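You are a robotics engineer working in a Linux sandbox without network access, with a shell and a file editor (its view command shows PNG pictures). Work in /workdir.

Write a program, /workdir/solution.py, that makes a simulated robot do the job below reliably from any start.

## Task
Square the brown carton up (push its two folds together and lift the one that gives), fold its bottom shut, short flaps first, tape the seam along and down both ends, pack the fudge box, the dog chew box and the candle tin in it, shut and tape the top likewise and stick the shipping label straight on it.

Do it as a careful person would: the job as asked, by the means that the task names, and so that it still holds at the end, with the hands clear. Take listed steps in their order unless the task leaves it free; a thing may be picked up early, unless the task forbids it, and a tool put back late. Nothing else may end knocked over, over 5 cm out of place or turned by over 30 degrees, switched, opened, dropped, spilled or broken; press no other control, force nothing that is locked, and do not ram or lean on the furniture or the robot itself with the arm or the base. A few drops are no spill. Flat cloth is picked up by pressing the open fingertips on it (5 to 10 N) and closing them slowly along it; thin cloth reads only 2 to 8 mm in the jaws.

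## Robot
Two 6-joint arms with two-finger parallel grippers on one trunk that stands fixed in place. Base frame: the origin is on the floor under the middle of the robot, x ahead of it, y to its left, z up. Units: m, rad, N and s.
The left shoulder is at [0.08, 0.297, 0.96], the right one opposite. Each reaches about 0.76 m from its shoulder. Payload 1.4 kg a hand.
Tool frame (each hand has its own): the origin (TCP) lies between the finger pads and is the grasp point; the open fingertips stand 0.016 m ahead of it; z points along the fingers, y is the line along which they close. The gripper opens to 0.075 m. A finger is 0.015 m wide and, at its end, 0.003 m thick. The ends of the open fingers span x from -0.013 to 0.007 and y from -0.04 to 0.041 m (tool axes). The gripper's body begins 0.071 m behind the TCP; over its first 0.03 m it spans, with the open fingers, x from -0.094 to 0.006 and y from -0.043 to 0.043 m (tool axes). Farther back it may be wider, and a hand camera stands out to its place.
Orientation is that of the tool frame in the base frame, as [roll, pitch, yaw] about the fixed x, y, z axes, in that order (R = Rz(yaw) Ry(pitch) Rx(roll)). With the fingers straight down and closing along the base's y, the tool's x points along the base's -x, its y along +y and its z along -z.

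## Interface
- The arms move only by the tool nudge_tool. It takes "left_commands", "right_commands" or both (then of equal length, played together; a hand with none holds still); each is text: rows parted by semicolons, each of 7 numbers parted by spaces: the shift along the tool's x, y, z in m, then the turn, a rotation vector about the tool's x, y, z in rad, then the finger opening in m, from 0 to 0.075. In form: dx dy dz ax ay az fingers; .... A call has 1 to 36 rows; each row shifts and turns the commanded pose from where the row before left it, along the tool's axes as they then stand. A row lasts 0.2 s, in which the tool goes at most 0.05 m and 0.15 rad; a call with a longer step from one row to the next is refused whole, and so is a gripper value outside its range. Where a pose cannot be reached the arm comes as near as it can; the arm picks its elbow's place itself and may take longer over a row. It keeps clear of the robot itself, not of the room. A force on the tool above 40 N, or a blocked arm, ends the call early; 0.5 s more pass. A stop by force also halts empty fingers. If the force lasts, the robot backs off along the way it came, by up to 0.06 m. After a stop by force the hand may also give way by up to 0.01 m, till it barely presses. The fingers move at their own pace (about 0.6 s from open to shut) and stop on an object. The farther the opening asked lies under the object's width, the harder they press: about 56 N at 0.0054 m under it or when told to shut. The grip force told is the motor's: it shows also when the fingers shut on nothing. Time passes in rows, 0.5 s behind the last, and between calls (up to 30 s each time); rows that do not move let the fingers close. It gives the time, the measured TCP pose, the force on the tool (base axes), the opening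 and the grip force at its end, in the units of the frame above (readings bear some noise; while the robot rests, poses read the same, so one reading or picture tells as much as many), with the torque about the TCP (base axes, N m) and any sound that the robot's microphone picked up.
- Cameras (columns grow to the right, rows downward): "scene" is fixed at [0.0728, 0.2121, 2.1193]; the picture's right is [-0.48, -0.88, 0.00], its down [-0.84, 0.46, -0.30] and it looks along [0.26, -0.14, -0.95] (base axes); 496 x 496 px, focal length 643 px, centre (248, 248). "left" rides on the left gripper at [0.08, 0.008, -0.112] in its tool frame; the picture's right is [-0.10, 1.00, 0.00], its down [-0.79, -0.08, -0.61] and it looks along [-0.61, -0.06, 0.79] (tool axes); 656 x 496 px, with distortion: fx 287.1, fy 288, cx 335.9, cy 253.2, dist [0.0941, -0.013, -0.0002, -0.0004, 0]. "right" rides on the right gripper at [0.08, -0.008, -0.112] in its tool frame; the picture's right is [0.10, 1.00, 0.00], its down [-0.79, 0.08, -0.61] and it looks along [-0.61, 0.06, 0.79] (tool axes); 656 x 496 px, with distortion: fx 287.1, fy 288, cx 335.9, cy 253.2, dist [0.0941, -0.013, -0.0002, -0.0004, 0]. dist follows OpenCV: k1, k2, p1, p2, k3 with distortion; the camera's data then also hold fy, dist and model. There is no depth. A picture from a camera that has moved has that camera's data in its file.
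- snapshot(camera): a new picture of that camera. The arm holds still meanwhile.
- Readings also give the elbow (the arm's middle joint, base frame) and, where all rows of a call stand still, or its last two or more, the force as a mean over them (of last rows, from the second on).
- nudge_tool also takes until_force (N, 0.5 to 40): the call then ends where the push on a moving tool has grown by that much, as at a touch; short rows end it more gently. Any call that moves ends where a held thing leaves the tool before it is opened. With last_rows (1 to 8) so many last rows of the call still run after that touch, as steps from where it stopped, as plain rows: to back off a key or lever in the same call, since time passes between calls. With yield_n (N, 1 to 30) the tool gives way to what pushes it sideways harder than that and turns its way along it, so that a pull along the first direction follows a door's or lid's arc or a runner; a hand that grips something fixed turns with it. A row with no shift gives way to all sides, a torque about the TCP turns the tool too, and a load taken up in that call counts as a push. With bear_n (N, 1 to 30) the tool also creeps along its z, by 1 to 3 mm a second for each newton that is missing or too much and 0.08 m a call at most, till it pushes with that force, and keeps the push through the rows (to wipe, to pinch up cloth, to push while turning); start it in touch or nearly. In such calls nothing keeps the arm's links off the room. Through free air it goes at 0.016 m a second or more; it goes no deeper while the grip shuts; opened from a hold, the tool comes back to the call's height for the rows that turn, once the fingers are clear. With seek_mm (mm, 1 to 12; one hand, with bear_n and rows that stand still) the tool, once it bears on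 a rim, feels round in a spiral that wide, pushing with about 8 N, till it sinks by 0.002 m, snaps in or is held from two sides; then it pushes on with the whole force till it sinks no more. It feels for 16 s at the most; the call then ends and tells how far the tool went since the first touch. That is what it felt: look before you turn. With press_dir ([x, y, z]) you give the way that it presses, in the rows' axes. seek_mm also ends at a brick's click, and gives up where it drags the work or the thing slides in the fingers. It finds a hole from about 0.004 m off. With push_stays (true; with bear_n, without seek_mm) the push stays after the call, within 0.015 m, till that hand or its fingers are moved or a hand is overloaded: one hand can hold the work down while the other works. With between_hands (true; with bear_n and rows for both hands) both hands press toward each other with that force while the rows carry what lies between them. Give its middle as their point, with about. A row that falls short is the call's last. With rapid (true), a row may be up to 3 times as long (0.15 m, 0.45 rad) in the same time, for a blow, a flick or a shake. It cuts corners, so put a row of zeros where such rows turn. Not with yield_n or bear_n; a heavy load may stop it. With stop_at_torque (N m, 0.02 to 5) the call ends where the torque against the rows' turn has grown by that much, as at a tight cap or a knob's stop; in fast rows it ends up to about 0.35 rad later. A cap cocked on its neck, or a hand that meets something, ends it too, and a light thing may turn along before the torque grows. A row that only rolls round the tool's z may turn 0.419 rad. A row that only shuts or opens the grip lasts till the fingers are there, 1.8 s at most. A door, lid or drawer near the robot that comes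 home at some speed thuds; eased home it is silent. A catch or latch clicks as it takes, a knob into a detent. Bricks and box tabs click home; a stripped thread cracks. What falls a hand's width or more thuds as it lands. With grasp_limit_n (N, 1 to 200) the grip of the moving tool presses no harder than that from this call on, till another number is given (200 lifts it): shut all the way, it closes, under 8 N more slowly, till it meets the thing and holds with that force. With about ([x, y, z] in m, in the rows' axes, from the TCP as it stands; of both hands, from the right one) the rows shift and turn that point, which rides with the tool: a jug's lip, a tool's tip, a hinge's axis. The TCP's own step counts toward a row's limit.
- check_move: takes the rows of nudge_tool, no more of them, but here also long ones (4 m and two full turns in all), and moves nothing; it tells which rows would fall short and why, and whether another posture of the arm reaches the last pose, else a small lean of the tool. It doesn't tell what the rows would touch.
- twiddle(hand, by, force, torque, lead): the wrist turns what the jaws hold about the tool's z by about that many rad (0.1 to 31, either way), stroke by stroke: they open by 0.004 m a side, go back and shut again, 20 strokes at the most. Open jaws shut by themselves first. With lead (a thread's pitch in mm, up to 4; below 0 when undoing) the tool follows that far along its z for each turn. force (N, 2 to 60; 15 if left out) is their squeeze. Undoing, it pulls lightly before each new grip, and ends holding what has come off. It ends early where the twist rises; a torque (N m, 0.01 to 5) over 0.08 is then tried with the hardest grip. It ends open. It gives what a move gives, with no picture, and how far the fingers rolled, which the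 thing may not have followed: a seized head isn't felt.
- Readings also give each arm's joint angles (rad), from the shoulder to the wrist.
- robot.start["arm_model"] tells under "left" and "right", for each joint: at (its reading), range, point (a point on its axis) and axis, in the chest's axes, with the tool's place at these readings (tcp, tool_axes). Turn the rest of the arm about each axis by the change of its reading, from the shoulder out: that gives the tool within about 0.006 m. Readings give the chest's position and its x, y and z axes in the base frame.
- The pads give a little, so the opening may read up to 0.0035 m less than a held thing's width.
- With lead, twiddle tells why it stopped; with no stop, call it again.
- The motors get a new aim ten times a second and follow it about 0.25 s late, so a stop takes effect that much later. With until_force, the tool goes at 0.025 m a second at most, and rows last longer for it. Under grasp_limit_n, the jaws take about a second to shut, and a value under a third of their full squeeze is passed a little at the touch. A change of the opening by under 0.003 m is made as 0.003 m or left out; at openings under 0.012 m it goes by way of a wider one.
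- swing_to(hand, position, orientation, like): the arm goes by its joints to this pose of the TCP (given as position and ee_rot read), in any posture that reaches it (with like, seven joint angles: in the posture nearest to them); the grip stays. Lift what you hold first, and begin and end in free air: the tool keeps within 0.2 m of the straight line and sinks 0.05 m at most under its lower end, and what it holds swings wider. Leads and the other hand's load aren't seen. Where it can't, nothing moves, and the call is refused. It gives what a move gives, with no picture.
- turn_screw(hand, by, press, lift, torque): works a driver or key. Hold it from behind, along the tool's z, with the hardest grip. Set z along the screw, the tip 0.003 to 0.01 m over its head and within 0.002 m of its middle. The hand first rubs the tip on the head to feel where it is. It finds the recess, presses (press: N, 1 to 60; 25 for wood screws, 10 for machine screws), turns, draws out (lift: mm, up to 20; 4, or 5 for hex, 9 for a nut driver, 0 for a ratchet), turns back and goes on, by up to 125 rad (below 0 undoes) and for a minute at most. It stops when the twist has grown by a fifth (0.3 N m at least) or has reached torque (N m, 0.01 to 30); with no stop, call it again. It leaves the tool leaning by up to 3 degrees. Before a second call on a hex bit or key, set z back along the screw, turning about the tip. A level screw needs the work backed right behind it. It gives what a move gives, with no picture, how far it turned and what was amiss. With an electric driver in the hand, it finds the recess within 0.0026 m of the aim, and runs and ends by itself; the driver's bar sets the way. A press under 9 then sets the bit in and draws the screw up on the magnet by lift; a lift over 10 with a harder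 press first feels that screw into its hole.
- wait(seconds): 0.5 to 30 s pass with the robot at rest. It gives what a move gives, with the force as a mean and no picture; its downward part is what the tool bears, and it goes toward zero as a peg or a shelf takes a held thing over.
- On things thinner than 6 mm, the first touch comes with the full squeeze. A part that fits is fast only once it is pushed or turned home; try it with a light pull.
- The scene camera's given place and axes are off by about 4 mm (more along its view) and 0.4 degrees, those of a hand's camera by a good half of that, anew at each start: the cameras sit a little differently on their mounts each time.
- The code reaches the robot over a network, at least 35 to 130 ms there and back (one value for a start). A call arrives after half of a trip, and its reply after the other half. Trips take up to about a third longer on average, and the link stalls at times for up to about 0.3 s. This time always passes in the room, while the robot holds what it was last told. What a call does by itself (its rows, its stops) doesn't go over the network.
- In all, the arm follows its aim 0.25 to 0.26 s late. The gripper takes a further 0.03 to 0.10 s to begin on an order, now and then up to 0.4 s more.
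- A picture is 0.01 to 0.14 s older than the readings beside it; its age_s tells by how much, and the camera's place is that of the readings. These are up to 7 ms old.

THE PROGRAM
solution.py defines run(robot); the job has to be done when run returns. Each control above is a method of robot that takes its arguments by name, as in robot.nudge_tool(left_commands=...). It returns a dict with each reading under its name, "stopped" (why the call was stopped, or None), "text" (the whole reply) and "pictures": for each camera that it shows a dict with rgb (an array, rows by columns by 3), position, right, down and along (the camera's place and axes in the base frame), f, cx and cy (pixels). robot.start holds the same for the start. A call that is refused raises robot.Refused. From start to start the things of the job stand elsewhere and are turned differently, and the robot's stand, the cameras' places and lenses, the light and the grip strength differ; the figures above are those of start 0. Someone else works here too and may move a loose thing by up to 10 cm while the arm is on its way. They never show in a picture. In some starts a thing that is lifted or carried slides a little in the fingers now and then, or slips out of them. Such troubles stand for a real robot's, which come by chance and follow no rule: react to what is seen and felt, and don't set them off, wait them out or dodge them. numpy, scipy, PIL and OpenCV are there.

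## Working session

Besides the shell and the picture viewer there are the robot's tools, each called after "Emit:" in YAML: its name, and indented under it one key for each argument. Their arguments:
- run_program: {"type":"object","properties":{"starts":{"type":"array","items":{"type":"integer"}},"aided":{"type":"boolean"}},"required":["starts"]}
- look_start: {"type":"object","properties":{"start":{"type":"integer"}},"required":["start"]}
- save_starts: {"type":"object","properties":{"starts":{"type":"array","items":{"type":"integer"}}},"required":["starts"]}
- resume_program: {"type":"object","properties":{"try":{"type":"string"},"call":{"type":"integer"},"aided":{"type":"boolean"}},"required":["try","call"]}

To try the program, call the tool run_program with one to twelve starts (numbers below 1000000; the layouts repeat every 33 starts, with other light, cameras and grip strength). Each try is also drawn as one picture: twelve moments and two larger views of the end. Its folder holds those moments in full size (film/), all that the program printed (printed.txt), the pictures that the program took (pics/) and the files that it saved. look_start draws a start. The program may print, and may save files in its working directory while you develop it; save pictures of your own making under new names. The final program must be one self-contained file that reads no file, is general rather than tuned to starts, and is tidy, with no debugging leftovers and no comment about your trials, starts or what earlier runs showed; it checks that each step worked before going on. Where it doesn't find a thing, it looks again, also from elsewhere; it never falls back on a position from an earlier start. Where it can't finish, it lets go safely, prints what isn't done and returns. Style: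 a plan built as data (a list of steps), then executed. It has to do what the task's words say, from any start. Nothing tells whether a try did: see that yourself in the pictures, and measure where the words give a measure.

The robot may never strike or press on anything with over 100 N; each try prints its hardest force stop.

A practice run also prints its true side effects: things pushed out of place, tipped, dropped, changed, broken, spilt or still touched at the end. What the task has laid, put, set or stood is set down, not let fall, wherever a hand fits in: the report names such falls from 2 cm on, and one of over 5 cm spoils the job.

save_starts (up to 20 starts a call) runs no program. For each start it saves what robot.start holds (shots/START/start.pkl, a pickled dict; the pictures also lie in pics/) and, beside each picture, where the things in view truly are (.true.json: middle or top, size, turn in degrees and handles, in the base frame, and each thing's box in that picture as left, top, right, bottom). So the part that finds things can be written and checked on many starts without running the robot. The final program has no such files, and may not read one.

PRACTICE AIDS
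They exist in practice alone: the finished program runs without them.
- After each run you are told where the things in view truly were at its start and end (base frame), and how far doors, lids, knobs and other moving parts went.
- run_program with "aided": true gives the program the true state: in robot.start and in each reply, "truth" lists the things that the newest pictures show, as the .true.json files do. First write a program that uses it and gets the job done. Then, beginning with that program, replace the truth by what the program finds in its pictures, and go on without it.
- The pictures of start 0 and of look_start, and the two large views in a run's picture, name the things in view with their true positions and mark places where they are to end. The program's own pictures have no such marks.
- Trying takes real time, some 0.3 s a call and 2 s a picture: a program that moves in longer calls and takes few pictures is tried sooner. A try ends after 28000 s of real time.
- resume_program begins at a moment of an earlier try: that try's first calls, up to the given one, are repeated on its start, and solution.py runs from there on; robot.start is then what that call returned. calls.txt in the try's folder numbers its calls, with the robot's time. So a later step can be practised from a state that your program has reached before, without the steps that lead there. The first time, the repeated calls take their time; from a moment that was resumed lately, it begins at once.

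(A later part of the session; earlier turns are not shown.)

Emit:
run_program:
  starts: [25,27,28,30,32,35,39,41,45,52,64,73]
  aided: true

```text
start 25: the program ran to its end; ended at 439 s after 241 calls; force stops 0; side effects: none; picture: runs/101_start25/film.png
truly, at the start (base frame, m): brown carton middle [0.425, -0.055, 0.75], turned -90.0 degrees; fudge box middle [0.286, 0.138, 0.766], turned -90.0 degrees; brown carton inside top [0.38, -0.055, 0.836], turned -90.0 degrees; dog chew box middle [0.444, 0.221, 0.768], turned -129.0 degrees; candle tin middle [0.315, -0.405, 0.768], turned -90.0 degrees; shipping label middle [0.545, 0.21, 0.823], turned -90.0 degrees; brown carton front bottom flap middle [0.331, -0.055, 0.75], turned to 0.0 degrees (shut 90.0, open 0.0); brown carton back bottom flap middle [0.331, -0.225, 0.76], turned to 0.0 degrees (shut 90.0, open 0.0); brown carton left bottom flap middle [0.335, -0.02, 0.757], turned to 0.0 degrees (shut 90.0, open 0.0); brown carton left wall middle [0.425, -0.02, 0.757], turned to 2.0 degrees (shut 90.0, open 0.0); brown carton back wall middle [0.425, -0.225, 0.76], turned to 178.0 degrees (shut 90.0, open 0.0); grey packing board middle [0.45, -0.14, 0.744], turned -90.0 degrees; brown carton left top flap middle [0.515, -0.02, 0.757], turned to 0.0 degrees (shut 90.0, open 0.0); brown carton front top flap middle [0.519, -0.055, 0.75], turned to 0.0 degrees (shut 90.0, open 0.0); brown carton back top flap middle [0.519, -0.225, 0.76], turned to 0.0 degrees (shut 90.0, open 0.0); label feeder middle [0.571, 0.21, 0.785], turned -90.0 degrees
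truly, at the end (base frame, m): brown carton middle [0.391, -0.178, 0.884], turned -36.0 degrees; fudge box middle [0.286, 0.138, 0.766], turned -90.0 degrees; brown carton inside top [0.441, -0.107, 0.929], turned -36.0 degrees; dog chew box middle [0.444, 0.221, 0.768], turned -129.0 degrees; candle tin middle [0.315, -0.405, 0.768], turned -90.0 degrees; shipping label middle [0.545, 0.21, 0.823], turned -90.0 degrees; brown carton left bottom flap middle [0.377, -0.061, 0.931], turned to 90.0 degrees (shut 90.0, open 0.0); brown carton left wall middle [0.342, -0.036, 0.884], turned to 89.8 degrees (shut 90.0, open 0.0); brown carton front bottom flap middle [0.416, -0.142, 0.935], turned to 90.2 degrees (shut 90.0, open 0.0); brown carton back bottom flap middle [0.467, -0.072, 0.935], turned to 90.3 degrees (shut 90.0, open 0.0); brown carton right bottom flap middle [0.505, -0.153, 0.931], turned to 90.0 degrees (shut 90.0, open 0.0); brown carton back wall middle [0.492, -0.036, 0.884], turned to 90.2 degrees (shut 90.0, open 0.0); brown carton right wall middle [0.54, -0.178, 0.884], turned to 89.8 degrees (shut 90.0, open 0.0); brown carton left top flap middle [0.342, -0.036, 0.795], turned to -0.0 degrees (shut 90.0, open 0.0); brown carton front top flap middle [0.391, -0.177, 0.791], turned to 0.6 degrees (shut 90.0, open 0.0); brown carton back top flap middle [0.492, -0.036, 0.791], turned to 0.1 degrees (shut 90.0, open 0.0)
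truly, parts that move: brown carton front bottom flap turns from 90 (shut) to 0 (open) degrees: 0 at the start, -1.5 to 90.3 on the way, 90.2 at the end; brown carton back bottom flap turns from 90 (shut) to 0 (open) degrees: 0 at the start, -7.8 to 90.3 on the way, 90.3 at the end; brown carton left bottom flap turns from 90 (shut) to 0 (open) degrees: 0 at the start, 0 to 113.8 on the way, 90 at the end; brown carton left wall turns from 90 (shut) to 0 (open) degrees: 2 at the start, 2 to 132.3 on the way, 89.8 at the end; brown carton back wall turns from 90 (shut) to 0 (open) degrees: 178 at the start, 47.7 to 178 on the way, 90.2 at the end; brown carton left top flap turns from 90 (shut) to 0 (open) degrees: 0 at the start, 0 to 0 on the way, -0 at the end; brown carton front top flap turns from 90 (shut) to 0 (open) degrees: 0 at the start, -5.4 to 0.9 on the way, 0.6 at the end; brown carton back top flap turns from 90 (shut) to 0 (open) degrees: 0 at the start, 0 to 4.7 on the way, 0.1 at the end
Stopped, since the tape gun is not to be seen. Not done: tape the bottom; turn the carton back; turn the carton over; pack the fudge box; pack the dog chew box; pack the candle tin; fold the short top flaps; fold the long top flaps; press them flat; turn the carton for taping; tape the top; put the tape gun back; stick the label on; clear the hands.

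start 27: the program ran to its end; ended at 605 s after 302 calls; force stops 0; side effects: none; picture: runs/101_start27/film.png
truly, at the start (base frame, m): brown carton middle [0.427, -0.087, 0.75], turned -89.0 degrees; fudge box middle [0.309, 0.157, 0.766], turned -85.0 degrees; brown carton inside top [0.382, -0.088, 0.836], turned -89.0 degrees; dog chew box middle [0.411, 0.106, 0.768], turned 87.0 degrees; candle tin middle [0.32, -0.438, 0.768], turned -89.0 degrees; shipping label middle [0.544, 0.179, 0.823], turned -89.0 degrees; brown carton left bottom flap middle [0.336, -0.053, 0.757], turned to 0.0 degrees (shut 90.0, open 0.0); brown carton front bottom flap middle [0.333, -0.088, 0.75], turned to 0.0 degrees (shut 90.0, open 0.0); brown carton back bottom flap middle [0.335, -0.258, 0.76], turned to 0.0 degrees (shut 90.0, open 0.0); brown carton left wall middle [0.426, -0.052, 0.757], turned to 2.0 degrees (shut 90.0, open 0.0); brown carton back wall middle [0.428, -0.257, 0.76], turned to 178.0 degrees (shut 90.0, open 0.0); grey packing board middle [0.453, -0.172, 0.744], turned -89.0 degrees; label feeder middle [0.57, 0.179, 0.785], turned -89.0 degrees; brown carton left top flap middle [0.516, -0.051, 0.757], turned to 0.0 degrees (shut 90.0, open 0.0); brown carton front top flap middle [0.521, -0.086, 0.75], turned to 0.0 degrees (shut 90.0, open 0.0); brown carton back top flap middle [0.522, -0.256, 0.76], turned to 0.0 degrees (shut 90.0, open 0.0)
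truly, at the end (base frame, m): brown carton middle [0.388, -0.178, 0.884], turned -35.0 degrees; fudge box middle [0.309, 0.156, 0.766], turned -85.0 degrees; brown carton inside top [0.439, -0.107, 0.929], turned -35.0 degrees; dog chew box middle [0.407, 0.204, 0.768], turned 87.0 degrees; candle tin middle [0.321, -0.439, 0.768], turned -89.0 degrees; shipping label middle [0.544, 0.179, 0.823], turned -89.0 degrees; brown carton left bottom flap middle [0.375, -0.062, 0.931], turned to 90.0 degrees (shut 90.0, open 0.0); brown carton left wall middle [0.34, -0.037, 0.884], turned to 89.7 degrees (shut 90.0, open 0.0); brown carton front bottom flap middle [0.414, -0.143, 0.935], turned to 90.2 degrees (shut 90.0, open 0.0); brown carton back bottom flap middle [0.465, -0.072, 0.935], turned to 90.3 degrees (shut 90.0, open 0.0); brown carton right bottom flap middle [0.503, -0.153, 0.931], turned to 90.0 degrees (shut 90.0, open 0.0); brown carton back wall middle [0.49, -0.037, 0.884], turned to 90.3 degrees (shut 90.0, open 0.0); brown carton right wall middle [0.538, -0.178, 0.884], turned to 89.7 degrees (shut 90.0, open 0.0); brown carton left top flap middle [0.34, -0.037, 0.795], turned to 0.0 degrees (shut 90.0, open 0.0); brown carton front top flap middle [0.389, -0.178, 0.791], turned to 0.6 degrees (shut 90.0, open 0.0); brown carton back top flap middle [0.49, -0.037, 0.791], turned to 0.1 degrees (shut 90.0, open 0.0)
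truly, parts that move: brown carton left bottom flap turns from 90 (shut) to 0 (open) degrees: 0 at the start, 0 to 111.1 on the way, 90 at the end; brown carton front bottom flap turns from 90 (shut) to 0 (open) degrees: 0 at the start, -1.6 to 90.3 on the way, 90.2 at the end; brown carton back bottom flap turns from 90 (shut) to 0 (open) degrees: 0 at the start, -7.6 to 90.3 on the way, 90.3 at the end; brown carton left wall turns from 90 (shut) to 0 (open) degrees: 2 at the start, 2 to 131.8 on the way, 89.7 at the end; brown carton back wall turns from 90 (shut) to 0 (open) degrees: 178 at the start, 48.2 to 178 on the way, 90.3 at the end; brown carton left top flap turns from 90 (shut) to 0 (open) degrees: 0 at the start, 0 to 0 on the way, 0 at the end; brown carton front top flap turns from 90 (shut) to 0 (open) degrees: 0 at the start, -2.4 to 0.9 on the way, 0.6 at the end; brown carton back top flap turns from 90 (shut) to 0 (open) degrees: 0 at the start, 0 to 5.7 on the way, 0.1 at the end
Stopped, since the tape covers only [0. 1. 1.] of right end, seam and left end. Not done: tape the bottom; turn the carton back; turn the carton over; pack the fudge box; pack the dog chew box; pack the candle tin; fold the short top flaps; fold the long top flaps; press them flat; turn the carton for taping; tape the top; put the tape gun back; stick the label on; clear the hands.

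start 28: the program ran to its end; ended at 596 s after 309 calls; force stops 0; side effects: none; picture: runs/101_start28/film.png
truly, at the start (base frame, m): brown carton middle [0.475, 0.045, 0.75], turned -90.0 degrees; fudge box middle [0.338, 0.305, 0.766], turned 64.0 degrees; brown carton inside top [0.43, 0.045, 0.836], turned -90.0 degrees; dog chew box middle [0.468, 0.263, 0.768], turned -138.0 degrees; candle tin middle [0.365, -0.305, 0.768], turned -90.0 degrees; shipping label middle [0.595, 0.31, 0.823], turned -90.0 degrees; red tape gun middle [0.489, -0.416, 0.777], turned 10.0 degrees; brown carton right bottom flap middle [0.385, -0.16, 0.753], turned to -0.0 degrees (shut 90.0, open 0.0); brown carton back bottom flap middle [0.381, -0.125, 0.76], turned to 0.0 degrees (shut 90.0, open 0.0); brown carton right wall middle [0.475, -0.16, 0.753], turned to 2.0 degrees (shut 90.0, open 0.0); brown carton back wall middle [0.475, -0.125, 0.76], turned to 178.0 degrees (shut 90.0, open 0.0); brown carton right top flap middle [0.565, -0.16, 0.753], turned to -0.0 degrees (shut 90.0, open 0.0)
truly, at the end (base frame, m): brown carton middle [0.5, -0.054, 0.8], turned -84.0 degrees; fudge box middle [0.449, -0.111, 0.773], turned -83.0 degrees; dog chew box middle [0.489, 0.286, 0.775], turned -135.0 degrees; candle tin middle [0.365, -0.305, 0.768], turned -90.0 degrees; shipping label middle [0.595, 0.31, 0.823], turned -90.0 degrees; brown carton left top flap middle [0.401, 0.058, 0.89], turned to 0.0 degrees (shut 90.0, open 0.0); brown carton right top flap middle [0.427, -0.184, 0.89], turned to -0.0 degrees (shut 90.0, open 0.0); brown carton back top flap middle [0.328, -0.072, 0.894], turned to 0.2 degrees (shut 90.0, open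 0.0); brown carton left wall middle [0.401, 0.058, 0.8], turned to 89.8 degrees (shut 90.0, open 0.0); brown carton right wall middle [0.426, -0.184, 0.8], turned to 89.8 degrees (shut 90.0, open 0.0); brown carton front top flap middle [0.5, -0.054, 0.894], turned to 0.3 degrees (shut 90.0, open 0.0); red tape gun middle [0.481, -0.419, 0.777], turned 53.0 degrees; brown carton back wall middle [0.327, -0.072, 0.8], turned to 90.2 degrees (shut 90.0, open 0.0); brown carton right bottom flap middle [0.422, -0.141, 0.754], turned to 89.9 degrees (shut 90.0, open 0.0); brown carton left bottom flap middle [0.406, 0.015, 0.754], turned to 89.9 degrees (shut 90.0, open 0.0); brown carton back bottom flap middle [0.37, -0.068, 0.75], turned to 90.2 degrees (shut 90.0, open 0.0)
truly, parts that move: brown carton right bottom flap turns from 90 (shut) to 0 (open) degrees: -0 at the start, -0 to 116.7 on the way, 89.9 at the end; brown carton back bottom flap turns from 90 (shut) to 0 (open) degrees: 0 at the start, -7.3 to 90.3 on the way, 90.2 at the end; brown carton right wall turns from 90 (shut) to 0 (open) degrees: 2 at the start, 2 to 133 on the way, 89.8 at the end; brown carton back wall turns from 90 (shut) to 0 (open) degrees: 178 at the start, 47 to 178 on the way, 90.2 at the end; brown carton right top flap turns from 90 (shut) to 0 (open) degrees: -0 at the start, -0 to -0 on the way, -0 at the end; brown carton left bottom flap turns from 90 (shut) to 0 (open) degrees: 0 at the start, 0 to 110.5 on the way, 89.9 at the end; brown carton front bottom flap turns from 90 (shut) to 0 (open) degrees: 0 at the start, 0 to 90.3 on the way, 90.1 at the end; brown carton left wall turns from 90 (shut) to 0 (open) degrees: 2 at the start, 2 to 133 on the way, 89.8 at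 the end
Stopped, since the dog chew box is not between the fingers. Not done: pack the dog chew box; pack the candle tin; fold the short top flaps; fold the long top flaps; press them flat; turn the carton for taping; tape the top; put the tape gun back; stick the label on; clear the hands.

start 30: the program ran to its end; ended at 674 s after 337 calls; force stops 0; side effects: none; picture: runs/101_start30/film.png
truly, at the start (base frame, m): brown carton middle [0.43, 0.081, 0.75], turned -89.0 degrees; fudge box middle [0.309, 0.324, 0.766], turned -85.0 degrees; brown carton inside top [0.385, 0.08, 0.836], turned -89.0 degrees; dog chew box middle [0.433, 0.26, 0.768], turned 90.0 degrees; candle tin middle [0.328, -0.271, 0.768], turned -89.0 degrees; shipping label middle [0.544, 0.349, 0.823], turned -89.0 degrees; brown carton back bottom flap middle [0.34, -0.091, 0.76], turned to 0.0 degrees (shut 90.0, open 0.0); brown carton left bottom flap middle [0.339, 0.114, 0.757], turned to 0.0 degrees (shut 90.0, open 0.0); brown carton front bottom flap middle [0.336, 0.079, 0.75], turned to 0.0 degrees (shut 90.0, open 0.0); brown carton back wall middle [0.434, -0.089, 0.76], turned to 178.0 degrees (shut 90.0, open 0.0); brown carton left wall middle [0.429, 0.116, 0.757], turned to 2.0 degrees (shut 90.0, open 0.0); grey packing board middle [0.457, -0.003, 0.744], turned -89.0 degrees; brown carton left top flap middle [0.519, 0.118, 0.757], turned to 0.0 degrees (shut 90.0, open 0.0); brown carton back top flap middle [0.527, -0.086, 0.76], turned to 0.0 degrees (shut 90.0, open 0.0); label feeder middle [0.57, 0.349, 0.785], turned -89.0 degrees; brown carton front top flap middle [0.524, 0.083, 0.75], turned to 0.0 degrees (shut 90.0,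 open 0.0)
truly, at the end (base frame, m): brown carton middle [0.394, -0.18, 0.884], turned -35.0 degrees; fudge box middle [0.309, 0.323, 0.766], turned -85.0 degrees; brown carton inside top [0.444, -0.109, 0.929], turned -35.0 degrees; dog chew box middle [0.431, 0.351, 0.768], turned 0.0 degrees; candle tin middle [0.325, -0.305, 0.768], turned -89.0 degrees; shipping label middle [0.544, 0.349, 0.823], turned -89.0 degrees; brown carton left bottom flap middle [0.38, -0.064, 0.931], turned to 90.0 degrees (shut 90.0, open 0.0); brown carton left wall middle [0.344, -0.039, 0.884], turned to 89.7 degrees (shut 90.0, open 0.0); brown carton front bottom flap middle [0.419, -0.145, 0.935], turned to 90.2 degrees (shut 90.0, open 0.0); brown carton back bottom flap middle [0.469, -0.074, 0.935], turned to 90.3 degrees (shut 90.0, open 0.0); brown carton right bottom flap middle [0.508, -0.155, 0.931], turned to 90.0 degrees (shut 90.0, open 0.0); brown carton back wall middle [0.494, -0.039, 0.884], turned to 90.3 degrees (shut 90.0, open 0.0); brown carton right wall middle [0.544, -0.18, 0.884], turned to 89.7 degrees (shut 90.0, open 0.0); brown carton left top flap middle [0.344, -0.039, 0.795], turned to -0.0 degrees (shut 90.0, open 0.0); red tape gun middle [0.45, -0.415, 0.777], turned 52.0 degrees; brown carton front top flap middle [0.394, -0.18, 0.791], turned to 0.6 degrees (shut 90.0, open 0.0)
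truly, parts that move: brown carton back bottom flap turns from 90 (shut) to 0 (open) degrees: 0 at the start, -7.2 to 90.3 on the way, 90.3 at the end; brown carton left bottom flap turns from 90 (shut) to 0 (open) degrees: 0 at the start, 0 to 111.6 on the way, 90 at the end; brown carton front bottom flap turns from 90 (shut) to 0 (open) degrees: 0 at the start, -1.5 to 90.3 on the way, 90.2 at the end; brown carton back wall turns from 90 (shut) to 0 (open) degrees: 178 at the start, 48.2 to 178 on the way, 90.3 at the end; brown carton left wall turns from 90 (shut) to 0 (open) degrees: 2 at the start, 2 to 131.8 on the way, 89.7 at the end; brown carton left top flap turns from 90 (shut) to 0 (open) degrees: 0 at the start, 0 to 0 on the way, -0 at the end; brown carton back top flap turns from 90 (shut) to 0 (open) degrees: 0 at the start, -0.7 to 5.8 on the way, -0 at the end; brown carton front top flap turns from 90 (shut) to 0 (open) degrees: 0 at the start, -1.3 to 1.4 on the way, 0.6 at the end
Stopped, since the tape covers only [0. 1. 1.] of right end, seam and left end. Not done: tape the bottom; turn the carton back; turn the carton over; pack the fudge box; pack the dog chew box; pack the candle tin; fold the short top flaps; fold the long top flaps; press them flat; turn the carton for taping; tape the top; put the tape gun back; stick the label on; clear the hands.

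start 32: the program ran to its end; ended at 638 s after 311 calls; force stops 0; side effects: none; picture: runs/101_start32/film.png
truly, at the start (base frame, m): brown carton middle [0.521, 0.044, 0.75], turned -90.0 degrees; fudge box middle [0.392, 0.317, 0.766], turned -87.0 degrees; brown carton inside top [0.476, 0.044, 0.836], turned -90.0 degrees; dog chew box middle [0.535, 0.284, 0.768], turned -64.0 degrees; candle tin middle [0.412, -0.306, 0.768], turned -90.0 degrees; shipping label middle [0.64, 0.309, 0.823], turned -90.0 degrees; brown carton left bottom flap middle [0.431, 0.079, 0.757], turned to 0.0 degrees (shut 90.0, open 0.0); brown carton back bottom flap middle [0.428, -0.126, 0.76], turned to 0.0 degrees (shut 90.0, open 0.0); brown carton front bottom flap middle [0.427, 0.044, 0.75], turned to 0.0 degrees (shut 90.0, open 0.0); brown carton right bottom flap middle [0.432, -0.161, 0.753], turned to -0.0 degrees (shut 90.0, open 0.0); brown carton left wall middle [0.521, 0.079, 0.757], turned to 2.0 degrees (shut 90.0, open 0.0); brown carton back wall middle [0.522, -0.126, 0.76], turned to 178.0 degrees (shut 90.0, open 0.0); grey packing board middle [0.546, -0.041, 0.744], turned -90.0 degrees; brown carton left top flap middle [0.611, 0.079, 0.757], turned to 0.0 degrees (shut 90.0, open 0.0); brown carton front top flap middle [0.615, 0.044, 0.75], turned to 0.0 degrees (shut 90.0, open 0.0); label feeder middle [0.666, 0.309, 0.785], turned -90.0 degrees
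truly, at the end (base frame, m): brown carton middle [0.416, -0.176, 0.884], turned -36.0 degrees; fudge box middle [0.392, 0.316, 0.766], turned -87.0 degrees; brown carton inside top [0.466, -0.105, 0.929], turned -36.0 degrees; dog chew box middle [0.535, 0.284, 0.768], turned -64.0 degrees; candle tin middle [0.412, -0.306, 0.768], turned -90.0 degrees; shipping label middle [0.64, 0.309, 0.823], turned -90.0 degrees; brown carton left bottom flap middle [0.404, -0.062, 0.931], turned to 90.0 degrees (shut 90.0, open 0.0); brown carton left wall middle [0.37, -0.036, 0.884], turned to 87.7 degrees (shut 90.0, open 0.0); brown carton front bottom flap middle [0.441, -0.141, 0.935], turned to 90.2 degrees (shut 90.0, open 0.0); brown carton right bottom flap middle [0.534, -0.151, 0.931], turned to 90.0 degrees (shut 90.0, open 0.0); brown carton back bottom flap middle [0.497, -0.073, 0.935], turned to 90.3 degrees (shut 90.0, open 0.0); brown carton right wall middle [0.568, -0.178, 0.884], turned to 87.7 degrees (shut 90.0, open 0.0); brown carton back wall middle [0.522, -0.038, 0.884], turned to 92.3 degrees (shut 90.0, open 0.0); brown carton left top flap middle [0.37, -0.036, 0.795], turned to 0.0 degrees (shut 90.0, open 0.0); red tape gun middle [0.512, -0.426, 0.777], turned 54.0 degrees; brown carton front top flap middle [0.416, -0.175, 0.791], turned to 0.9 degrees (shut 90.0, open 0.0)
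truly, parts that move: brown carton left bottom flap turns from 90 (shut) to 0 (open) degrees: 0 at the start, 0 to 112.2 on the way, 90 at the end; brown carton back bottom flap turns from 90 (shut) to 0 (open) degrees: 0 at the start, -7.3 to 90.3 on the way, 90.3 at the end; brown carton front bottom flap turns from 90 (shut) to 0 (open) degrees: 0 at the start, -2.1 to 90.3 on the way, 90.2 at the end; brown carton right bottom flap turns from 90 (shut) to 0 (open) degrees: -0 at the start, -0 to 116 on the way, 90 at the end; brown carton left wall turns from 90 (shut) to 0 (open) degrees: 2 at the start, 2 to 131.8 on the way, 87.7 at the end; brown carton back wall turns from 90 (shut) to 0 (open) degrees: 178 at the start, 48.2 to 178 on the way, 92.3 at the end; brown carton left top flap turns from 90 (shut) to 0 (open) degrees: 0 at the start, 0 to 0 on the way, 0 at the end; brown carton front top flap turns from 90 (shut) to 0 (open) degrees: 0 at the start, -1.1 to 1.3 on the way, 0.9 at the end
Stopped, since the tape covers only [0. 1. 1.] of right end, seam and left end. Not done: tape the bottom; turn the carton back; turn the carton over; pack the fudge box; pack the dog chew box; pack the candle tin; fold the short top flaps; fold the long top flaps; press them flat; turn the carton for taping; tape the top; put the tape gun back; stick the label on; clear the hands.

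start 35: the program ran to its end; ended at 640 s after 322 calls; force stops 0; side effects: none; picture: runs/101_start35/film.png
truly, at the start (base frame, m): brown carton middle [0.529, 0.056, 0.75], turned -87.0 degrees; fudge box middle [0.315, 0.282, 0.766], turned 65.0 degrees; brown carton inside top [0.484, 0.054, 0.836], turned -87.0 degrees; dog chew box middle [0.447, 0.334, 0.768], turned -2.0 degrees; candle tin middle [0.39, -0.287, 0.768], turned 3.0 degrees; shipping label middle [0.545, 0.31, 0.823], turned -90.0 degrees; brown carton back bottom flap middle [0.443, -0.118, 0.76], turned to 0.0 degrees (shut 90.0, open 0.0); brown carton front bottom flap middle [0.435, 0.052, 0.75], turned to -0.0 degrees (shut 90.0, open 0.0); grey packing board middle [0.45, -0.04, 0.744], turned -90.0 degrees; brown carton left bottom flap middle [0.437, 0.087, 0.757], turned to 0.0 degrees (shut 90.0, open 0.0); brown carton right bottom flap middle [0.448, -0.153, 0.753], turned to -0.0 degrees (shut 90.0, open 0.0); brown carton back wall middle [0.537, -0.114, 0.76], turned to 178.0 degrees (shut 90.0, open 0.0); brown carton left wall middle [0.527, 0.091, 0.757], turned to 2.0 degrees (shut 90.0, open 0.0); brown carton back top flap middle [0.63, -0.109, 0.76], turned to 0.0 degrees (shut 90.0, open 0.0); brown carton front top flap middle [0.622, 0.06, 0.75], turned to 0.0 degrees (shut 90.0, open 0.0); brown carton left top flap middle [0.617, 0.095, 0.757], turned to 0.0 degrees (shut 90.0, open 0.0)
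truly, at the end (base frame, m): brown carton middle [0.398, -0.176, 0.884], turned -35.0 degrees; fudge box middle [0.315, 0.282, 0.766], turned 65.0 degrees; brown carton inside top [0.448, -0.106, 0.929], turned -35.0 degrees; dog chew box middle [0.447, 0.334, 0.768], turned -2.0 degrees; candle tin middle [0.352, -0.336, 0.768], turned 3.0 degrees; shipping label middle [0.545, 0.31, 0.823], turned -90.0 degrees; brown carton left bottom flap middle [0.385, -0.063, 0.931], turned to 90.0 degrees (shut 90.0, open 0.0); brown carton left wall middle [0.351, -0.037, 0.884], turned to 87.7 degrees (shut 90.0, open 0.0); brown carton front bottom flap middle [0.422, -0.141, 0.935], turned to 90.2 degrees (shut 90.0, open 0.0); brown carton back bottom flap middle [0.478, -0.074, 0.935], turned to 90.3 degrees (shut 90.0, open 0.0); brown carton right bottom flap middle [0.515, -0.152, 0.931], turned to 90.0 degrees (shut 90.0, open 0.0); brown carton back wall middle [0.503, -0.038, 0.884], turned to 92.3 degrees (shut 90.0, open 0.0); brown carton right wall middle [0.55, -0.178, 0.884], turned to 87.7 degrees (shut 90.0, open 0.0); brown carton left top flap middle [0.351, -0.037, 0.795], turned to -0.0 degrees (shut 90.0, open 0.0); red tape gun middle [0.434, -0.422, 0.777], turned 51.0 degrees; brown carton front top flap middle [0.398, -0.176, 0.791], turned to 0.7 degrees (shut 90.0, open 0.0)
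truly, parts that move: brown carton back bottom flap turns from 90 (shut) to 0 (open) degrees: 0 at the start, -7.3 to 90.3 on the way, 90.3 at the end; brown carton front bottom flap turns from 90 (shut) to 0 (open) degrees: -0 at the start, -0.4 to 90.3 on the way, 90.2 at the end; brown carton left bottom flap turns from 90 (shut) to 0 (open) degrees: 0 at the start, 0 to 111.9 on the way, 90 at the end; brown carton right bottom flap turns from 90 (shut) to 0 (open) degrees: -0 at the start, -0 to 115.5 on the way, 90 at the end; brown carton back wall turns from 90 (shut) to 0 (open) degrees: 178 at the start, 45.6 to 178 on the way, 92.3 at the end; brown carton left wall turns from 90 (shut) to 0 (open) degrees: 2 at the start, 2 to 134.4 on the way, 87.7 at the end; brown carton back top flap turns from 90 (shut) to 0 (open) degrees: 0 at the start, -0.1 to 7.5 on the way, 0 at the end; brown carton front top flap turns from 90 (shut) to 0 (open) degrees: 0 at the start, -7.7 to 1.2 on the way, 0.7 at the end
Stopped, since the tape covers only [0. 1. 1.] of right end, seam and left end. Not done: tape the bottom; turn the carton back; turn the carton over; pack the fudge box; pack the dog chew box; pack the candle tin; fold the short top flaps; fold the long top flaps; press them flat; turn the carton for taping; tape the top; put the tape gun back; stick the label on; clear the hands.

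start 39: the program ran to its end; ended at 643 s after 313 calls; force stops 0; side effects: none; picture: runs/101_start39/film.png
truly, at the start (base frame, m): brown carton middle [0.469, -0.045, 0.75], turned -90.0 degrees; fudge box middle [0.333, 0.142, 0.766], turned 103.0 degrees; brown carton inside top [0.424, -0.044, 0.836], turned -90.0 degrees; dog chew box middle [0.471, 0.183, 0.768], turned -15.0 degrees; candle tin middle [0.357, -0.394, 0.768], turned -90.0 degrees; shipping label middle [0.59, 0.22, 0.823], turned -90.0 degrees; brown carton front bottom flap middle [0.375, -0.044, 0.75], turned to 0.0 degrees (shut 90.0, open 0.0); brown carton back bottom flap middle [0.374, -0.214, 0.76], turned to 0.0 degrees (shut 90.0, open 0.0); brown carton left bottom flap middle [0.379, -0.009, 0.757], turned to 0.0 degrees (shut 90.0, open 0.0); brown carton back wall middle [0.468, -0.215, 0.76], turned to 178.0 degrees (shut 90.0, open 0.0); brown carton left wall middle [0.469, -0.01, 0.757], turned to 2.0 degrees (shut 90.0, open 0.0); grey packing board middle [0.493, -0.13, 0.744], turned -90.0 degrees; brown carton front top flap middle [0.562, -0.045, 0.75], turned to 0.0 degrees (shut 90.0, open 0.0); brown carton back top flap middle [0.561, -0.215, 0.76], turned to 0.0 degrees (shut 90.0, open 0.0); brown carton left top flap middle [0.559, -0.01, 0.757], turned to 0.0 degrees (shut 90.0, open 0.0)
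truly, at the end (base frame, m): brown carton middle [0.397, -0.171, 0.884], turned -39.0 degrees; fudge box middle [0.374, 0.207, 0.766], turned 73.0 degrees; brown carton inside top [0.452, -0.103, 0.929], turned -39.0 degrees; dog chew box middle [0.476, 0.268, 0.768], turned -45.0 degrees; candle tin middle [0.357, -0.394, 0.768], turned -90.0 degrees; shipping label middle [0.59, 0.219, 0.823], turned -90.0 degrees; brown carton left bottom flap middle [0.391, -0.054, 0.931], turned to 90.0 degrees (shut 90.0, open 0.0); brown carton left wall middle [0.357, -0.027, 0.884], turned to 89.8 degrees (shut 90.0, open 0.0); brown carton front bottom flap middle [0.424, -0.137, 0.935], turned to 90.2 degrees (shut 90.0, open 0.0); brown carton right bottom flap middle [0.513, -0.153, 0.931], turned to 90.0 degrees (shut 90.0, open 0.0); brown carton back bottom flap middle [0.48, -0.07, 0.935], turned to 90.3 degrees (shut 90.0, open 0.0); brown carton right wall middle [0.547, -0.18, 0.884], turned to 89.8 degrees (shut 90.0, open 0.0); brown carton back wall middle [0.507, -0.036, 0.884], turned to 90.2 degrees (shut 90.0, open 0.0); brown carton left top flap middle [0.357, -0.027, 0.795], turned to 0.0 degrees (shut 90.0, open 0.0); brown carton front top flap middle [0.398, -0.171, 0.791], turned to 0.6 degrees (shut 90.0, open 0.0); brown carton right top flap middle [0.547, -0.18, 0.795], turned to -0.0 degrees (shut 90.0, open 0.0)
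truly, parts that move: brown carton front bottom flap turns from 90 (shut) to 0 (open) degrees: 0 at the start, -3.9 to 90.3 on the way, 90.2 at the end; brown carton back bottom flap turns from 90 (shut) to 0 (open) degrees: 0 at the start, -6.6 to 90.3 on the way, 90.3 at the end; brown carton left bottom flap turns from 90 (shut) to 0 (open) degrees: 0 at the start, 0 to 111.7 on the way, 90 at the end; brown carton back wall turns from 90 (shut) to 0 (open) degrees: 178 at the start, 49.9 to 178 on the way, 90.2 at the end; brown carton left wall turns from 90 (shut) to 0 (open) degrees: 2 at the start, 2 to 130.1 on the way, 89.8 at the end; brown carton front top flap turns from 90 (shut) to 0 (open) degrees: 0 at the start, -1 to 0.9 on the way, 0.6 at the end; brown carton back top flap turns from 90 (shut) to 0 (open) degrees: 0 at the start, -0.1 to 6.1 on the way, 0 at the end; brown carton left top flap turns from 90 (shut) to 0 (open) degrees: 0 at the start, 0 to 0 on the way, 0 at the end
Stopped, since the tape covers only [0. 1. 1.] of right end, seam and left end. Not done: tape the bottom; turn the carton back; turn the carton over; pack the fudge box; pack the dog chew box; pack the candle tin; fold the short top flaps; fold the long top flaps; press them flat; turn the carton for taping; tape the top; put the tape gun back; stick the label on; clear the hands.

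start 41: the program ran to its end; ended at 613 s after 302 calls; force stops 0; side effects: none; picture: runs/101_start41/film.png
truly, at the start (base frame, m): brown carton middle [0.396, -0.039, 0.75], turned -78.0 degrees; fudge box middle [0.289, 0.183, 0.766], turned -113.0 degrees; brown carton inside top [0.353, -0.048, 0.836], turned -78.0 degrees; dog chew box middle [0.428, 0.235, 0.768], turned 55.0 degrees; candle tin middle [0.312, -0.407, 0.768], turned -90.0 degrees; shipping label middle [0.541, 0.208, 0.823], turned -90.0 degrees; brown carton left bottom flap middle [0.301, -0.023, 0.757], turned to 0.0 degrees (shut 90.0, open 0.0); brown carton front bottom flap middle [0.304, -0.059, 0.75], turned to 0.0 degrees (shut 90.0, open 0.0); brown carton back bottom flap middle [0.34, -0.225, 0.76], turned to 0.0 degrees (shut 90.0, open 0.0); brown carton left wall middle [0.389, -0.005, 0.757], turned to 2.0 degrees (shut 90.0, open 0.0); brown carton back wall middle [0.432, -0.205, 0.76], turned to 178.0 degrees (shut 90.0, open 0.0); grey packing board middle [0.447, -0.142, 0.744], turned -90.0 degrees; brown carton left top flap middle [0.477, 0.014, 0.757], turned to 0.0 degrees (shut 90.0, open 0.0); brown carton front top flap middle [0.488, -0.02, 0.75], turned to 0.0 degrees (shut 90.0, open 0.0); brown carton back top flap middle [0.523, -0.186, 0.76], turned to 0.0 degrees (shut 90.0, open 0.0); label feeder middle [0.567, 0.208, 0.785], turned -90.0 degrees
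truly, at the end (base frame, m): brown carton middle [0.403, -0.181, 0.884], turned -36.0 degrees; fudge box middle [0.306, 0.253, 0.766], turned -83.0 degrees; brown carton inside top [0.453, -0.11, 0.929], turned -36.0 degrees; dog chew box middle [0.428, 0.235, 0.768], turned 55.0 degrees; candle tin middle [0.312, -0.407, 0.768], turned -90.0 degrees; shipping label middle [0.542, 0.208, 0.823], turned -90.0 degrees; brown carton left bottom flap middle [0.39, -0.064, 0.931], turned to 90.0 degrees (shut 90.0, open 0.0); brown carton left wall middle [0.355, -0.039, 0.884], turned to 89.8 degrees (shut 90.0, open 0.0); brown carton front bottom flap middle [0.428, -0.145, 0.935], turned to 90.2 degrees (shut 90.0, open 0.0); brown carton back bottom flap middle [0.479, -0.075, 0.935], turned to 90.3 degrees (shut 90.0, open 0.0); brown carton right bottom flap middle [0.517, -0.156, 0.931], turned to 90.0 degrees (shut 90.0, open 0.0); brown carton back wall middle [0.504, -0.04, 0.884], turned to 90.2 degrees (shut 90.0, open 0.0); brown carton right wall middle [0.552, -0.181, 0.884], turned to 89.8 degrees (shut 90.0, open 0.0); brown carton left top flap middle [0.355, -0.039, 0.795], turned to 0.0 degrees (shut 90.0, open 0.0); brown carton front top flap middle [0.403, -0.18, 0.791], turned to 0.7 degrees (shut 90.0, open 0.0); red tape gun middle [0.42, -0.528, 0.777], turned 39.0 degrees
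truly, parts that move: brown carton left bottom flap turns from 90 (shut) to 0 (open) degrees: 0 at the start, 0 to 111.6 on the way, 90 at the end; brown carton front bottom flap turns from 90 (shut) to 0 (open) degrees: 0 at the start, -1.5 to 90.3 on the way, 90.2 at the end; brown carton back bottom flap turns from 90 (shut) to 0 (open) degrees: 0 at the start, -6.8 to 90.3 on the way, 90.3 at the end; brown carton left wall turns from 90 (shut) to 0 (open) degrees: 2 at the start, 2 to 131.7 on the way, 89.8 at the end; brown carton back wall turns from 90 (shut) to 0 (open) degrees: 178 at the start, 48.3 to 178 on the way, 90.2 at the end; brown carton left top flap turns from 90 (shut) to 0 (open) degrees: 0 at the start, 0 to 0 on the way, 0 at the end; brown carton front top flap turns from 90 (shut) to 0 (open) degrees: 0 at the start, -4.7 to 1 on the way, 0.7 at the end; brown carton back top flap turns from 90 (shut) to 0 (open) degrees: 0 at the start, -0.1 to 5.1 on the way, 0.1 at the end
Stopped, since the tape covers only [0. 1. 1.] of right end, seam and left end. Not done: tape the bottom; turn the carton back; turn the carton over; pack the fudge box; pack the dog chew box; pack the candle tin; fold the short top flaps; fold the long top flaps; press them flat; turn the carton for taping; tape the top; put the tape gun back; stick the label on; clear the hands.

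start 45: the program ran to its end; ended at 650 s after 323 calls; force stops 0; side effects: none; picture: runs/101_start45/film.png
truly, at the start (base frame, m): brown carton middle [0.524, -0.083, 0.75], turned -89.0 degrees; fudge box middle [0.391, 0.12, 0.766], turned -80.0 degrees; brown carton inside top [0.479, -0.084, 0.836], turned -89.0 degrees; dog chew box middle [0.523, 0.186, 0.768], turned 40.0 degrees; candle tin middle [0.419, -0.435, 0.768], turned -89.0 degrees; shipping label middle [0.64, 0.183, 0.823], turned -89.0 degrees; brown carton back bottom flap middle [0.432, -0.254, 0.76], turned to 0.0 degrees (shut 90.0, open 0.0); brown carton front bottom flap middle [0.43, -0.085, 0.75], turned to 0.0 degrees (shut 90.0, open 0.0); brown carton left bottom flap middle [0.433, -0.049, 0.757], turned to 0.0 degrees (shut 90.0, open 0.0); brown carton back wall middle [0.526, -0.253, 0.76], turned to 178.0 degrees (shut 90.0, open 0.0); brown carton left wall middle [0.523, -0.048, 0.757], turned to 2.0 degrees (shut 90.0, open 0.0); grey packing board middle [0.55, -0.168, 0.744], turned -89.0 degrees; brown carton back top flap middle [0.62, -0.252, 0.76], turned to 0.0 degrees (shut 90.0, open 0.0); brown carton front top flap middle [0.618, -0.082, 0.75], turned to 0.0 degrees (shut 90.0, open 0.0); brown carton left top flap middle [0.613, -0.047, 0.757], turned to 0.0 degrees (shut 90.0, open 0.0)
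truly, at the end (base frame, m): brown carton middle [0.428, -0.18, 0.884], turned -32.0 degrees; fudge box middle [0.404, 0.207, 0.766], turned -81.0 degrees; brown carton inside top [0.475, -0.107, 0.929], turned -32.0 degrees; dog chew box middle [0.523, 0.186, 0.768], turned 40.0 degrees; candle tin middle [0.419, -0.435, 0.768], turned -89.0 degrees; shipping label middle [0.64, 0.183, 0.823], turned -89.0 degrees; brown carton left bottom flap middle [0.41, -0.068, 0.931], turned to 90.0 degrees (shut 90.0, open 0.0); brown carton left wall middle [0.375, -0.043, 0.884], turned to 87.7 degrees (shut 90.0, open 0.0); brown carton front bottom flap middle [0.452, -0.144, 0.935], turned to 90.2 degrees (shut 90.0, open 0.0); brown carton back bottom flap middle [0.504, -0.074, 0.935], turned to 90.3 degrees (shut 90.0, open 0.0); brown carton right bottom flap middle [0.545, -0.15, 0.931], turned to 90.0 degrees (shut 90.0, open 0.0); brown carton back wall middle [0.527, -0.037, 0.884], turned to 92.3 degrees (shut 90.0, open 0.0); brown carton right wall middle [0.581, -0.174, 0.884], turned to 87.7 degrees (shut 90.0, open 0.0); brown carton left top flap middle [0.375, -0.043, 0.795], turned to 0.0 degrees (shut 90.0, open 0.0); brown carton front top flap middle [0.428, -0.18, 0.791], turned to 0.3 degrees (shut 90.0, open 0.0); brown carton back top flap middle [0.527, -0.037, 0.791], turned to 0.2 degrees (shut 90.0, open 0.0)
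truly, parts that move: brown carton back bottom flap turns from 90 (shut) to 0 (open) degrees: 0 at the start, -6.3 to 90.3 on the way, 90.3 at the end; brown carton front bottom flap turns from 90 (shut) to 0 (open) degrees: 0 at the start, -0.7 to 90.3 on the way, 90.2 at the end; brown carton left bottom flap turns from 90 (shut) to 0 (open) degrees: 0 at the start, 0 to 114.4 on the way, 90 at the end; brown carton back wall turns from 90 (shut) to 0 (open) degrees: 178 at the start, 47.4 to 178 on the way, 92.3 at the end; brown carton left wall turns from 90 (shut) to 0 (open) degrees: 2 at the start, 2 to 132.6 on the way, 87.7 at the end; brown carton back top flap turns from 90 (shut) to 0 (open) degrees: 0 at the start, 0 to 4.9 on the way, 0.2 at the end; brown carton front top flap turns from 90 (shut) to 0 (open) degrees: 0 at the start, -4.9 to 0.8 on the way, 0.3 at the end; brown carton left top flap turns from 90 (shut) to 0 (open) degrees: 0 at the start, 0 to 0 on the way, 0 at the end
Stopped, since the tape covers only [0. 1. 1.] of right end, seam and left end. Not done: tape the bottom; turn the carton back; turn the carton over; pack the fudge box; pack the dog chew box; pack the candle tin; fold the short top flaps; fold the long top flaps; press them flat; turn the carton for taping; tape the top; put the tape gun back; stick the label on; clear the hands.

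start 52: the program ran to its end; ended at 666 s after 320 calls; force stops 0; side effects: none; picture: runs/101_start52/film.png
truly, at the start (base frame, m): brown carton middle [0.529, 0.081, 0.75], turned -85.0 degrees; fudge box middle [0.399, 0.281, 0.766], turned 129.0 degrees; brown carton inside top [0.485, 0.078, 0.836], turned -85.0 degrees; dog chew box middle [0.541, 0.323, 0.768], turned -124.0 degrees; candle tin middle [0.533, -0.27, 0.768], turned 77.0 degrees; shipping label middle [0.645, 0.31, 0.823], turned -90.0 degrees; brown carton back bottom flap middle [0.451, -0.096, 0.76], turned to 0.0 degrees (shut 90.0, open 0.0); brown carton front bottom flap middle [0.436, 0.073, 0.75], turned to 0.0 degrees (shut 90.0, open 0.0); brown carton right bottom flap middle [0.458, -0.131, 0.753], turned to -0.0 degrees (shut 90.0, open 0.0); brown carton left bottom flap middle [0.437, 0.108, 0.757], turned to 0.0 degrees (shut 90.0, open 0.0); brown carton back wall middle [0.545, -0.088, 0.76], turned to 178.0 degrees (shut 90.0, open 0.0); grey packing board middle [0.55, -0.04, 0.744], turned -90.0 degrees; brown carton left wall middle [0.526, 0.116, 0.757], turned to 2.0 degrees (shut 90.0, open 0.0); brown carton back top flap middle [0.638, -0.079, 0.76], turned to 0.0 degrees (shut 90.0, open 0.0); brown carton front top flap middle [0.623, 0.09, 0.75], turned to 0.0 degrees (shut 90.0, open 0.0); brown carton left top flap middle [0.616, 0.124, 0.757], turned to 0.0 degrees (shut 90.0, open 0.0)
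truly, at the end (base frame, m): brown carton middle [0.421, -0.172, 0.884], turned -35.0 degrees; fudge box middle [0.409, 0.339, 0.766], turned 99.0 degrees; brown carton inside top [0.47, -0.101, 0.929], turned -35.0 degrees; dog chew box middle [0.541, 0.323, 0.768], turned -124.0 degrees; candle tin middle [0.433, -0.331, 0.768], turned 75.0 degrees; shipping label middle [0.645, 0.31, 0.823], turned -90.0 degrees; brown carton left bottom flap middle [0.406, -0.056, 0.931], turned to 90.0 degrees (shut 90.0, open 0.0); brown carton left wall middle [0.371, -0.031, 0.884], turned to 89.7 degrees (shut 90.0, open 0.0); brown carton front bottom flap middle [0.445, -0.136, 0.935], turned to 90.2 degrees (shut 90.0, open 0.0); brown carton right bottom flap middle [0.535, -0.146, 0.931], turned to 90.0 degrees (shut 90.0, open 0.0); brown carton back bottom flap middle [0.496, -0.065, 0.935], turned to 90.2 degrees (shut 90.0, open 0.0); brown carton right wall middle [0.571, -0.171, 0.884], turned to 89.7 degrees (shut 90.0, open 0.0); brown carton back wall middle [0.521, -0.03, 0.884], turned to 90.3 degrees (shut 90.0, open 0.0); brown carton left top flap middle [0.371, -0.031, 0.795], turned to 0.0 degrees (shut 90.0, open 0.0); brown carton front top flap middle [0.421, -0.172, 0.791], turned to 0.5 degrees (shut 90.0, open 0.0); red tape gun middle [0.538, -0.419, 0.777], turned 54.0 degrees
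truly, parts that move: brown carton back bottom flap turns from 90 (shut) to 0 (open) degrees: 0 at the start, -7.4 to 90.3 on the way, 90.2 at the end; brown carton front bottom flap turns from 90 (shut) to 0 (open) degrees: 0 at the start, -1.1 to 90.3 on the way, 90.2 at the end; brown carton right bottom flap turns from 90 (shut) to 0 (open) degrees: -0 at the start, -0 to 115.5 on the way, 90 at the end; brown carton left bottom flap turns from 90 (shut) to 0 (open) degrees: 0 at the start, 0 to 113.5 on the way, 90 at the end; brown carton back wall turns from 90 (shut) to 0 (open) degrees: 178 at the start, 47.6 to 178 on the way, 90.3 at the end; brown carton left wall turns from 90 (shut) to 0 (open) degrees: 2 at the start, 2 to 132.4 on the way, 89.7 at the end; brown carton back top flap turns from 90 (shut) to 0 (open) degrees: 0 at the start, -0.4 to 4.5 on the way, 0.5 at the end; brown carton front top flap turns from 90 (shut) to 0 (open) degrees: 0 at the start, -5.1 to 1.2 on the way, 0.5 at the end
Stopped, since the tape covers only [0. 1. 1.] of right end, seam and left end. Not done: tape the bottom; turn the carton back; turn the carton over; pack the fudge box; pack the dog chew box; pack the candle tin; fold the short top flaps; fold the long top flaps; press them flat; turn the carton for taping; tape the top; put the tape gun back; stick the label on; clear the hands.

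start 64: the program ran to its end; ended at 790 s after 386 calls; force stops 0; side effects: none; picture: runs/101_start64/film.png
truly, at the start (base frame, m): brown carton middle [0.387, -0.117, 0.75], turned -3.0 degrees; fudge box middle [0.278, 0.158, 0.766], turned 84.0 degrees; brown carton inside top [0.384, -0.162, 0.836], turned -3.0 degrees; dog chew box middle [0.41, 0.121, 0.768], turned -179.0 degrees; candle tin middle [0.316, -0.434, 0.768], turned -89.0 degrees; shipping label middle [0.541, 0.183, 0.823], turned -89.0 degrees; brown carton left bottom flap middle [0.347, -0.205, 0.757], turned to 0.0 degrees (shut 90.0, open 0.0); brown carton front bottom flap middle [0.382, -0.211, 0.75], turned to 0.0 degrees (shut 90.0, open 0.0); brown carton left wall middle [0.352, -0.115, 0.757], turned to 2.0 degrees (shut 90.0, open 0.0); grey packing board middle [0.449, -0.168, 0.744], turned -89.0 degrees; brown carton left top flap middle [0.357, -0.025, 0.757], turned to 0.0 degrees (shut 90.0, open 0.0); brown carton front top flap middle [0.392, -0.023, 0.75], turned to 0.0 degrees (shut 90.0, open 0.0); brown carton back bottom flap middle [0.551, -0.221, 0.76], turned to 0.0 degrees (shut 90.0, open 0.0); brown carton back wall middle [0.557, -0.127, 0.76], turned to 178.0 degrees (shut 90.0, open 0.0); brown carton back top flap middle [0.562, -0.033, 0.76], turned to 0.0 degrees (shut 90.0, open 0.0); brown carton right top flap middle [0.597, -0.039, 0.753], turned to -0.0 degrees (shut 90.0, open 0.0)
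truly, at the end (base frame, m): brown carton middle [0.396, -0.176, 0.884], turned -35.0 degrees; fudge box middle [0.278, 0.158, 0.766], turned 84.0 degrees; brown carton inside top [0.446, -0.105, 0.929], turned -35.0 degrees; dog chew box middle [0.404, 0.148, 0.768], turned -179.0 degrees; candle tin middle [0.331, -0.466, 0.768], turned -89.0 degrees; shipping label middle [0.541, 0.183, 0.823], turned -89.0 degrees; brown carton left bottom flap middle [0.382, -0.06, 0.931], turned to 90.0 degrees (shut 90.0, open 0.0); brown carton left wall middle [0.347, -0.035, 0.884], turned to 89.8 degrees (shut 90.0, open 0.0); brown carton front bottom flap middle [0.421, -0.141, 0.935], turned to 90.2 degrees (shut 90.0, open 0.0); brown carton back bottom flap middle [0.471, -0.07, 0.935], turned to 90.2 degrees (shut 90.0, open 0.0); brown carton right bottom flap middle [0.51, -0.151, 0.931], turned to 90.0 degrees (shut 90.0, open 0.0); brown carton back wall middle [0.496, -0.035, 0.884], turned to 90.2 degrees (shut 90.0, open 0.0); brown carton right wall middle [0.546, -0.176, 0.884], turned to 89.8 degrees (shut 90.0, open 0.0); brown carton left top flap middle [0.347, -0.035, 0.795], turned to 0.3 degrees (shut 90.0, open 0.0); brown carton front top flap middle [0.396, -0.176, 0.791], turned to 1.0 degrees (shut 90.0, open 0.0); brown carton back top flap middle [0.496, -0.035, 0.791], turned to -0.1 degrees (shut 90.0, open 0.0)
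truly, parts that move: brown carton left bottom flap turns from 90 (shut) to 0 (open) degrees: 0 at the start, 0 to 112.3 on the way, 90 at the end; brown carton front bottom flap turns from 90 (shut) to 0 (open) degrees: 0 at the start, -1.5 to 90.3 on the way, 90.2 at the end; brown carton left wall turns from 90 (shut) to 0 (open) degrees: 2 at the start, 2 to 133.7 on the way, 89.8 at the end; brown carton left top flap turns from 90 (shut) to 0 (open) degrees: 0 at the start, 0 to 0.5 on the way, 0.3 at the end; brown carton front top flap turns from 90 (shut) to 0 (open) degrees: 0 at the start, -5 to 1.4 on the way, 1 at the end; brown carton back bottom flap turns from 90 (shut) to 0 (open) degrees: 0 at the start, -6.5 to 90.3 on the way, 90.2 at the end; brown carton back wall turns from 90 (shut) to 0 (open) degrees: 178 at the start, 46.3 to 178 on the way, 90.2 at the end; brown carton back top flap turns from 90 (shut) to 0 (open) degrees: 0 at the start, -0.5 to 4.8 on the way, -0.1 at the end
Stopped, since the tape covers only [0. 1. 1.] of right end, seam and left end. Not done: tape the bottom; turn the carton back; turn the carton over; pack the fudge box; pack the dog chew box; pack the candle tin; fold the short top flaps; fold the long top flaps; press them flat; turn the carton for taping; tape the top; put the tape gun back; stick the label on; clear the hands.

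start 73: the program ran to its end; ended at 83 s after 49 calls; force stops 0; side effects: none; picture: runs/101_start73/film.png
truly, at the start (base frame, m): brown carton middle [0.525, 0.045, 0.75], turned -90.0 degrees; fudge box middle [0.41, 0.29, 0.766], turned -86.0 degrees; brown carton inside top [0.48, 0.045, 0.836], turned -90.0 degrees; dog chew box middle [0.496, 0.324, 0.768], turned 79.0 degrees; candle tin middle [0.395, -0.283, 0.768], turned 96.0 degrees; shipping label middle [0.645, 0.31, 0.823], turned -90.0 degrees; brown carton back bottom flap middle [0.431, -0.125, 0.76], turned to 0.0 degrees (shut 90.0, open 0.0); brown carton front bottom flap middle [0.431, 0.045, 0.75], turned to 0.0 degrees (shut 90.0, open 0.0); brown carton left bottom flap middle [0.435, 0.08, 0.757], turned to 0.0 degrees (shut 90.0, open 0.0); brown carton right bottom flap middle [0.435, -0.16, 0.753], turned to -0.0 degrees (shut 90.0, open 0.0); brown carton back wall middle [0.525, -0.125, 0.76], turned to 178.0 degrees (shut 90.0, open 0.0); brown carton left wall middle [0.525, 0.08, 0.757], turned to 2.0 degrees (shut 90.0, open 0.0); grey packing board middle [0.55, -0.04, 0.744], turned -90.0 degrees; brown carton back top flap middle [0.619, -0.125, 0.76], turned to 0.0 degrees (shut 90.0, open 0.0); brown carton front top flap middle [0.619, 0.045, 0.75], turned to 0.0 degrees (shut 90.0, open 0.0); brown carton left top flap middle [0.615, 0.08, 0.757], turned to 0.0 degrees (shut 90.0, open 0.0)
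truly, at the end (base frame, m): brown carton middle [0.525, 0.045, 0.75], turned -90.0 degrees; fudge box middle [0.411, 0.338, 0.766], turned -86.0 degrees; brown carton inside top [0.48, 0.045, 0.836], turned -90.0 degrees; dog chew box middle [0.496, 0.324, 0.768], turned 79.0 degrees; candle tin middle [0.412, -0.32, 0.768], turned 96.0 degrees; shipping label middle [0.645, 0.31, 0.823], turned -90.0 degrees; red tape gun middle [0.539, -0.416, 0.777], turned 10.0 degrees; brown carton back bottom flap middle [0.431, -0.125, 0.76], turned to 0.0 degrees (shut 90.0, open 0.0); brown carton back wall middle [0.525, -0.125, 0.76], turned to 178.0 degrees (shut 90.0, open 0.0); label feeder middle [0.671, 0.31, 0.785], turned -90.0 degrees; brown carton left bottom flap middle [0.435, 0.08, 0.757], turned to 0.0 degrees (shut 90.0, open 0.0); brown carton back top flap middle [0.619, -0.125, 0.76], turned to 0.0 degrees (shut 90.0, open 0.0); brown carton left wall middle [0.525, 0.08, 0.757], turned to 2.0 degrees (shut 90.0, open 0.0); brown carton front bottom flap middle [0.431, 0.045, 0.75], turned to 0.0 degrees (shut 90.0, open 0.0); grey packing board middle [0.55, -0.04, 0.744], turned -90.0 degrees; brown carton left top flap middle [0.615, 0.08, 0.757], turned to 0.0 degrees (shut 90.0, open 0.0)
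truly, parts that move: brown carton back bottom flap turns from 90 (shut) to 0 (open) degrees: 0 at the start, 0 to 0 on the way, 0 at the end; brown carton front bottom flap turns from 90 (shut) to 0 (open) degrees: 0 at the start, 0 to 0 on the way, 0 at the end; brown carton left bottom flap turns from 90 (shut) to 0 (open) degrees: 0 at the start, 0 to 0 on the way, 0 at the end; brown carton right bottom flap turns from 90 (shut) to 0 (open) degrees: -0 at the start, -0 to -0 on the way, -0 at the end; brown carton back wall turns from 90 (shut) to 0 (open) degrees: 178 at the start, 178 to 178 on the way, 178 at the end; brown carton left wall turns from 90 (shut) to 0 (open) degrees: 2 at the start, 2 to 2 on the way, 2 at the end; brown carton back top flap turns from 90 (shut) to 0 (open) degrees: 0 at the start, 0 to 0 on the way, 0 at the end; brown carton front top flap turns from 90 (shut) to 0 (open) degrees: 0 at the start, 0 to 0 on the way, 0 at the end
```

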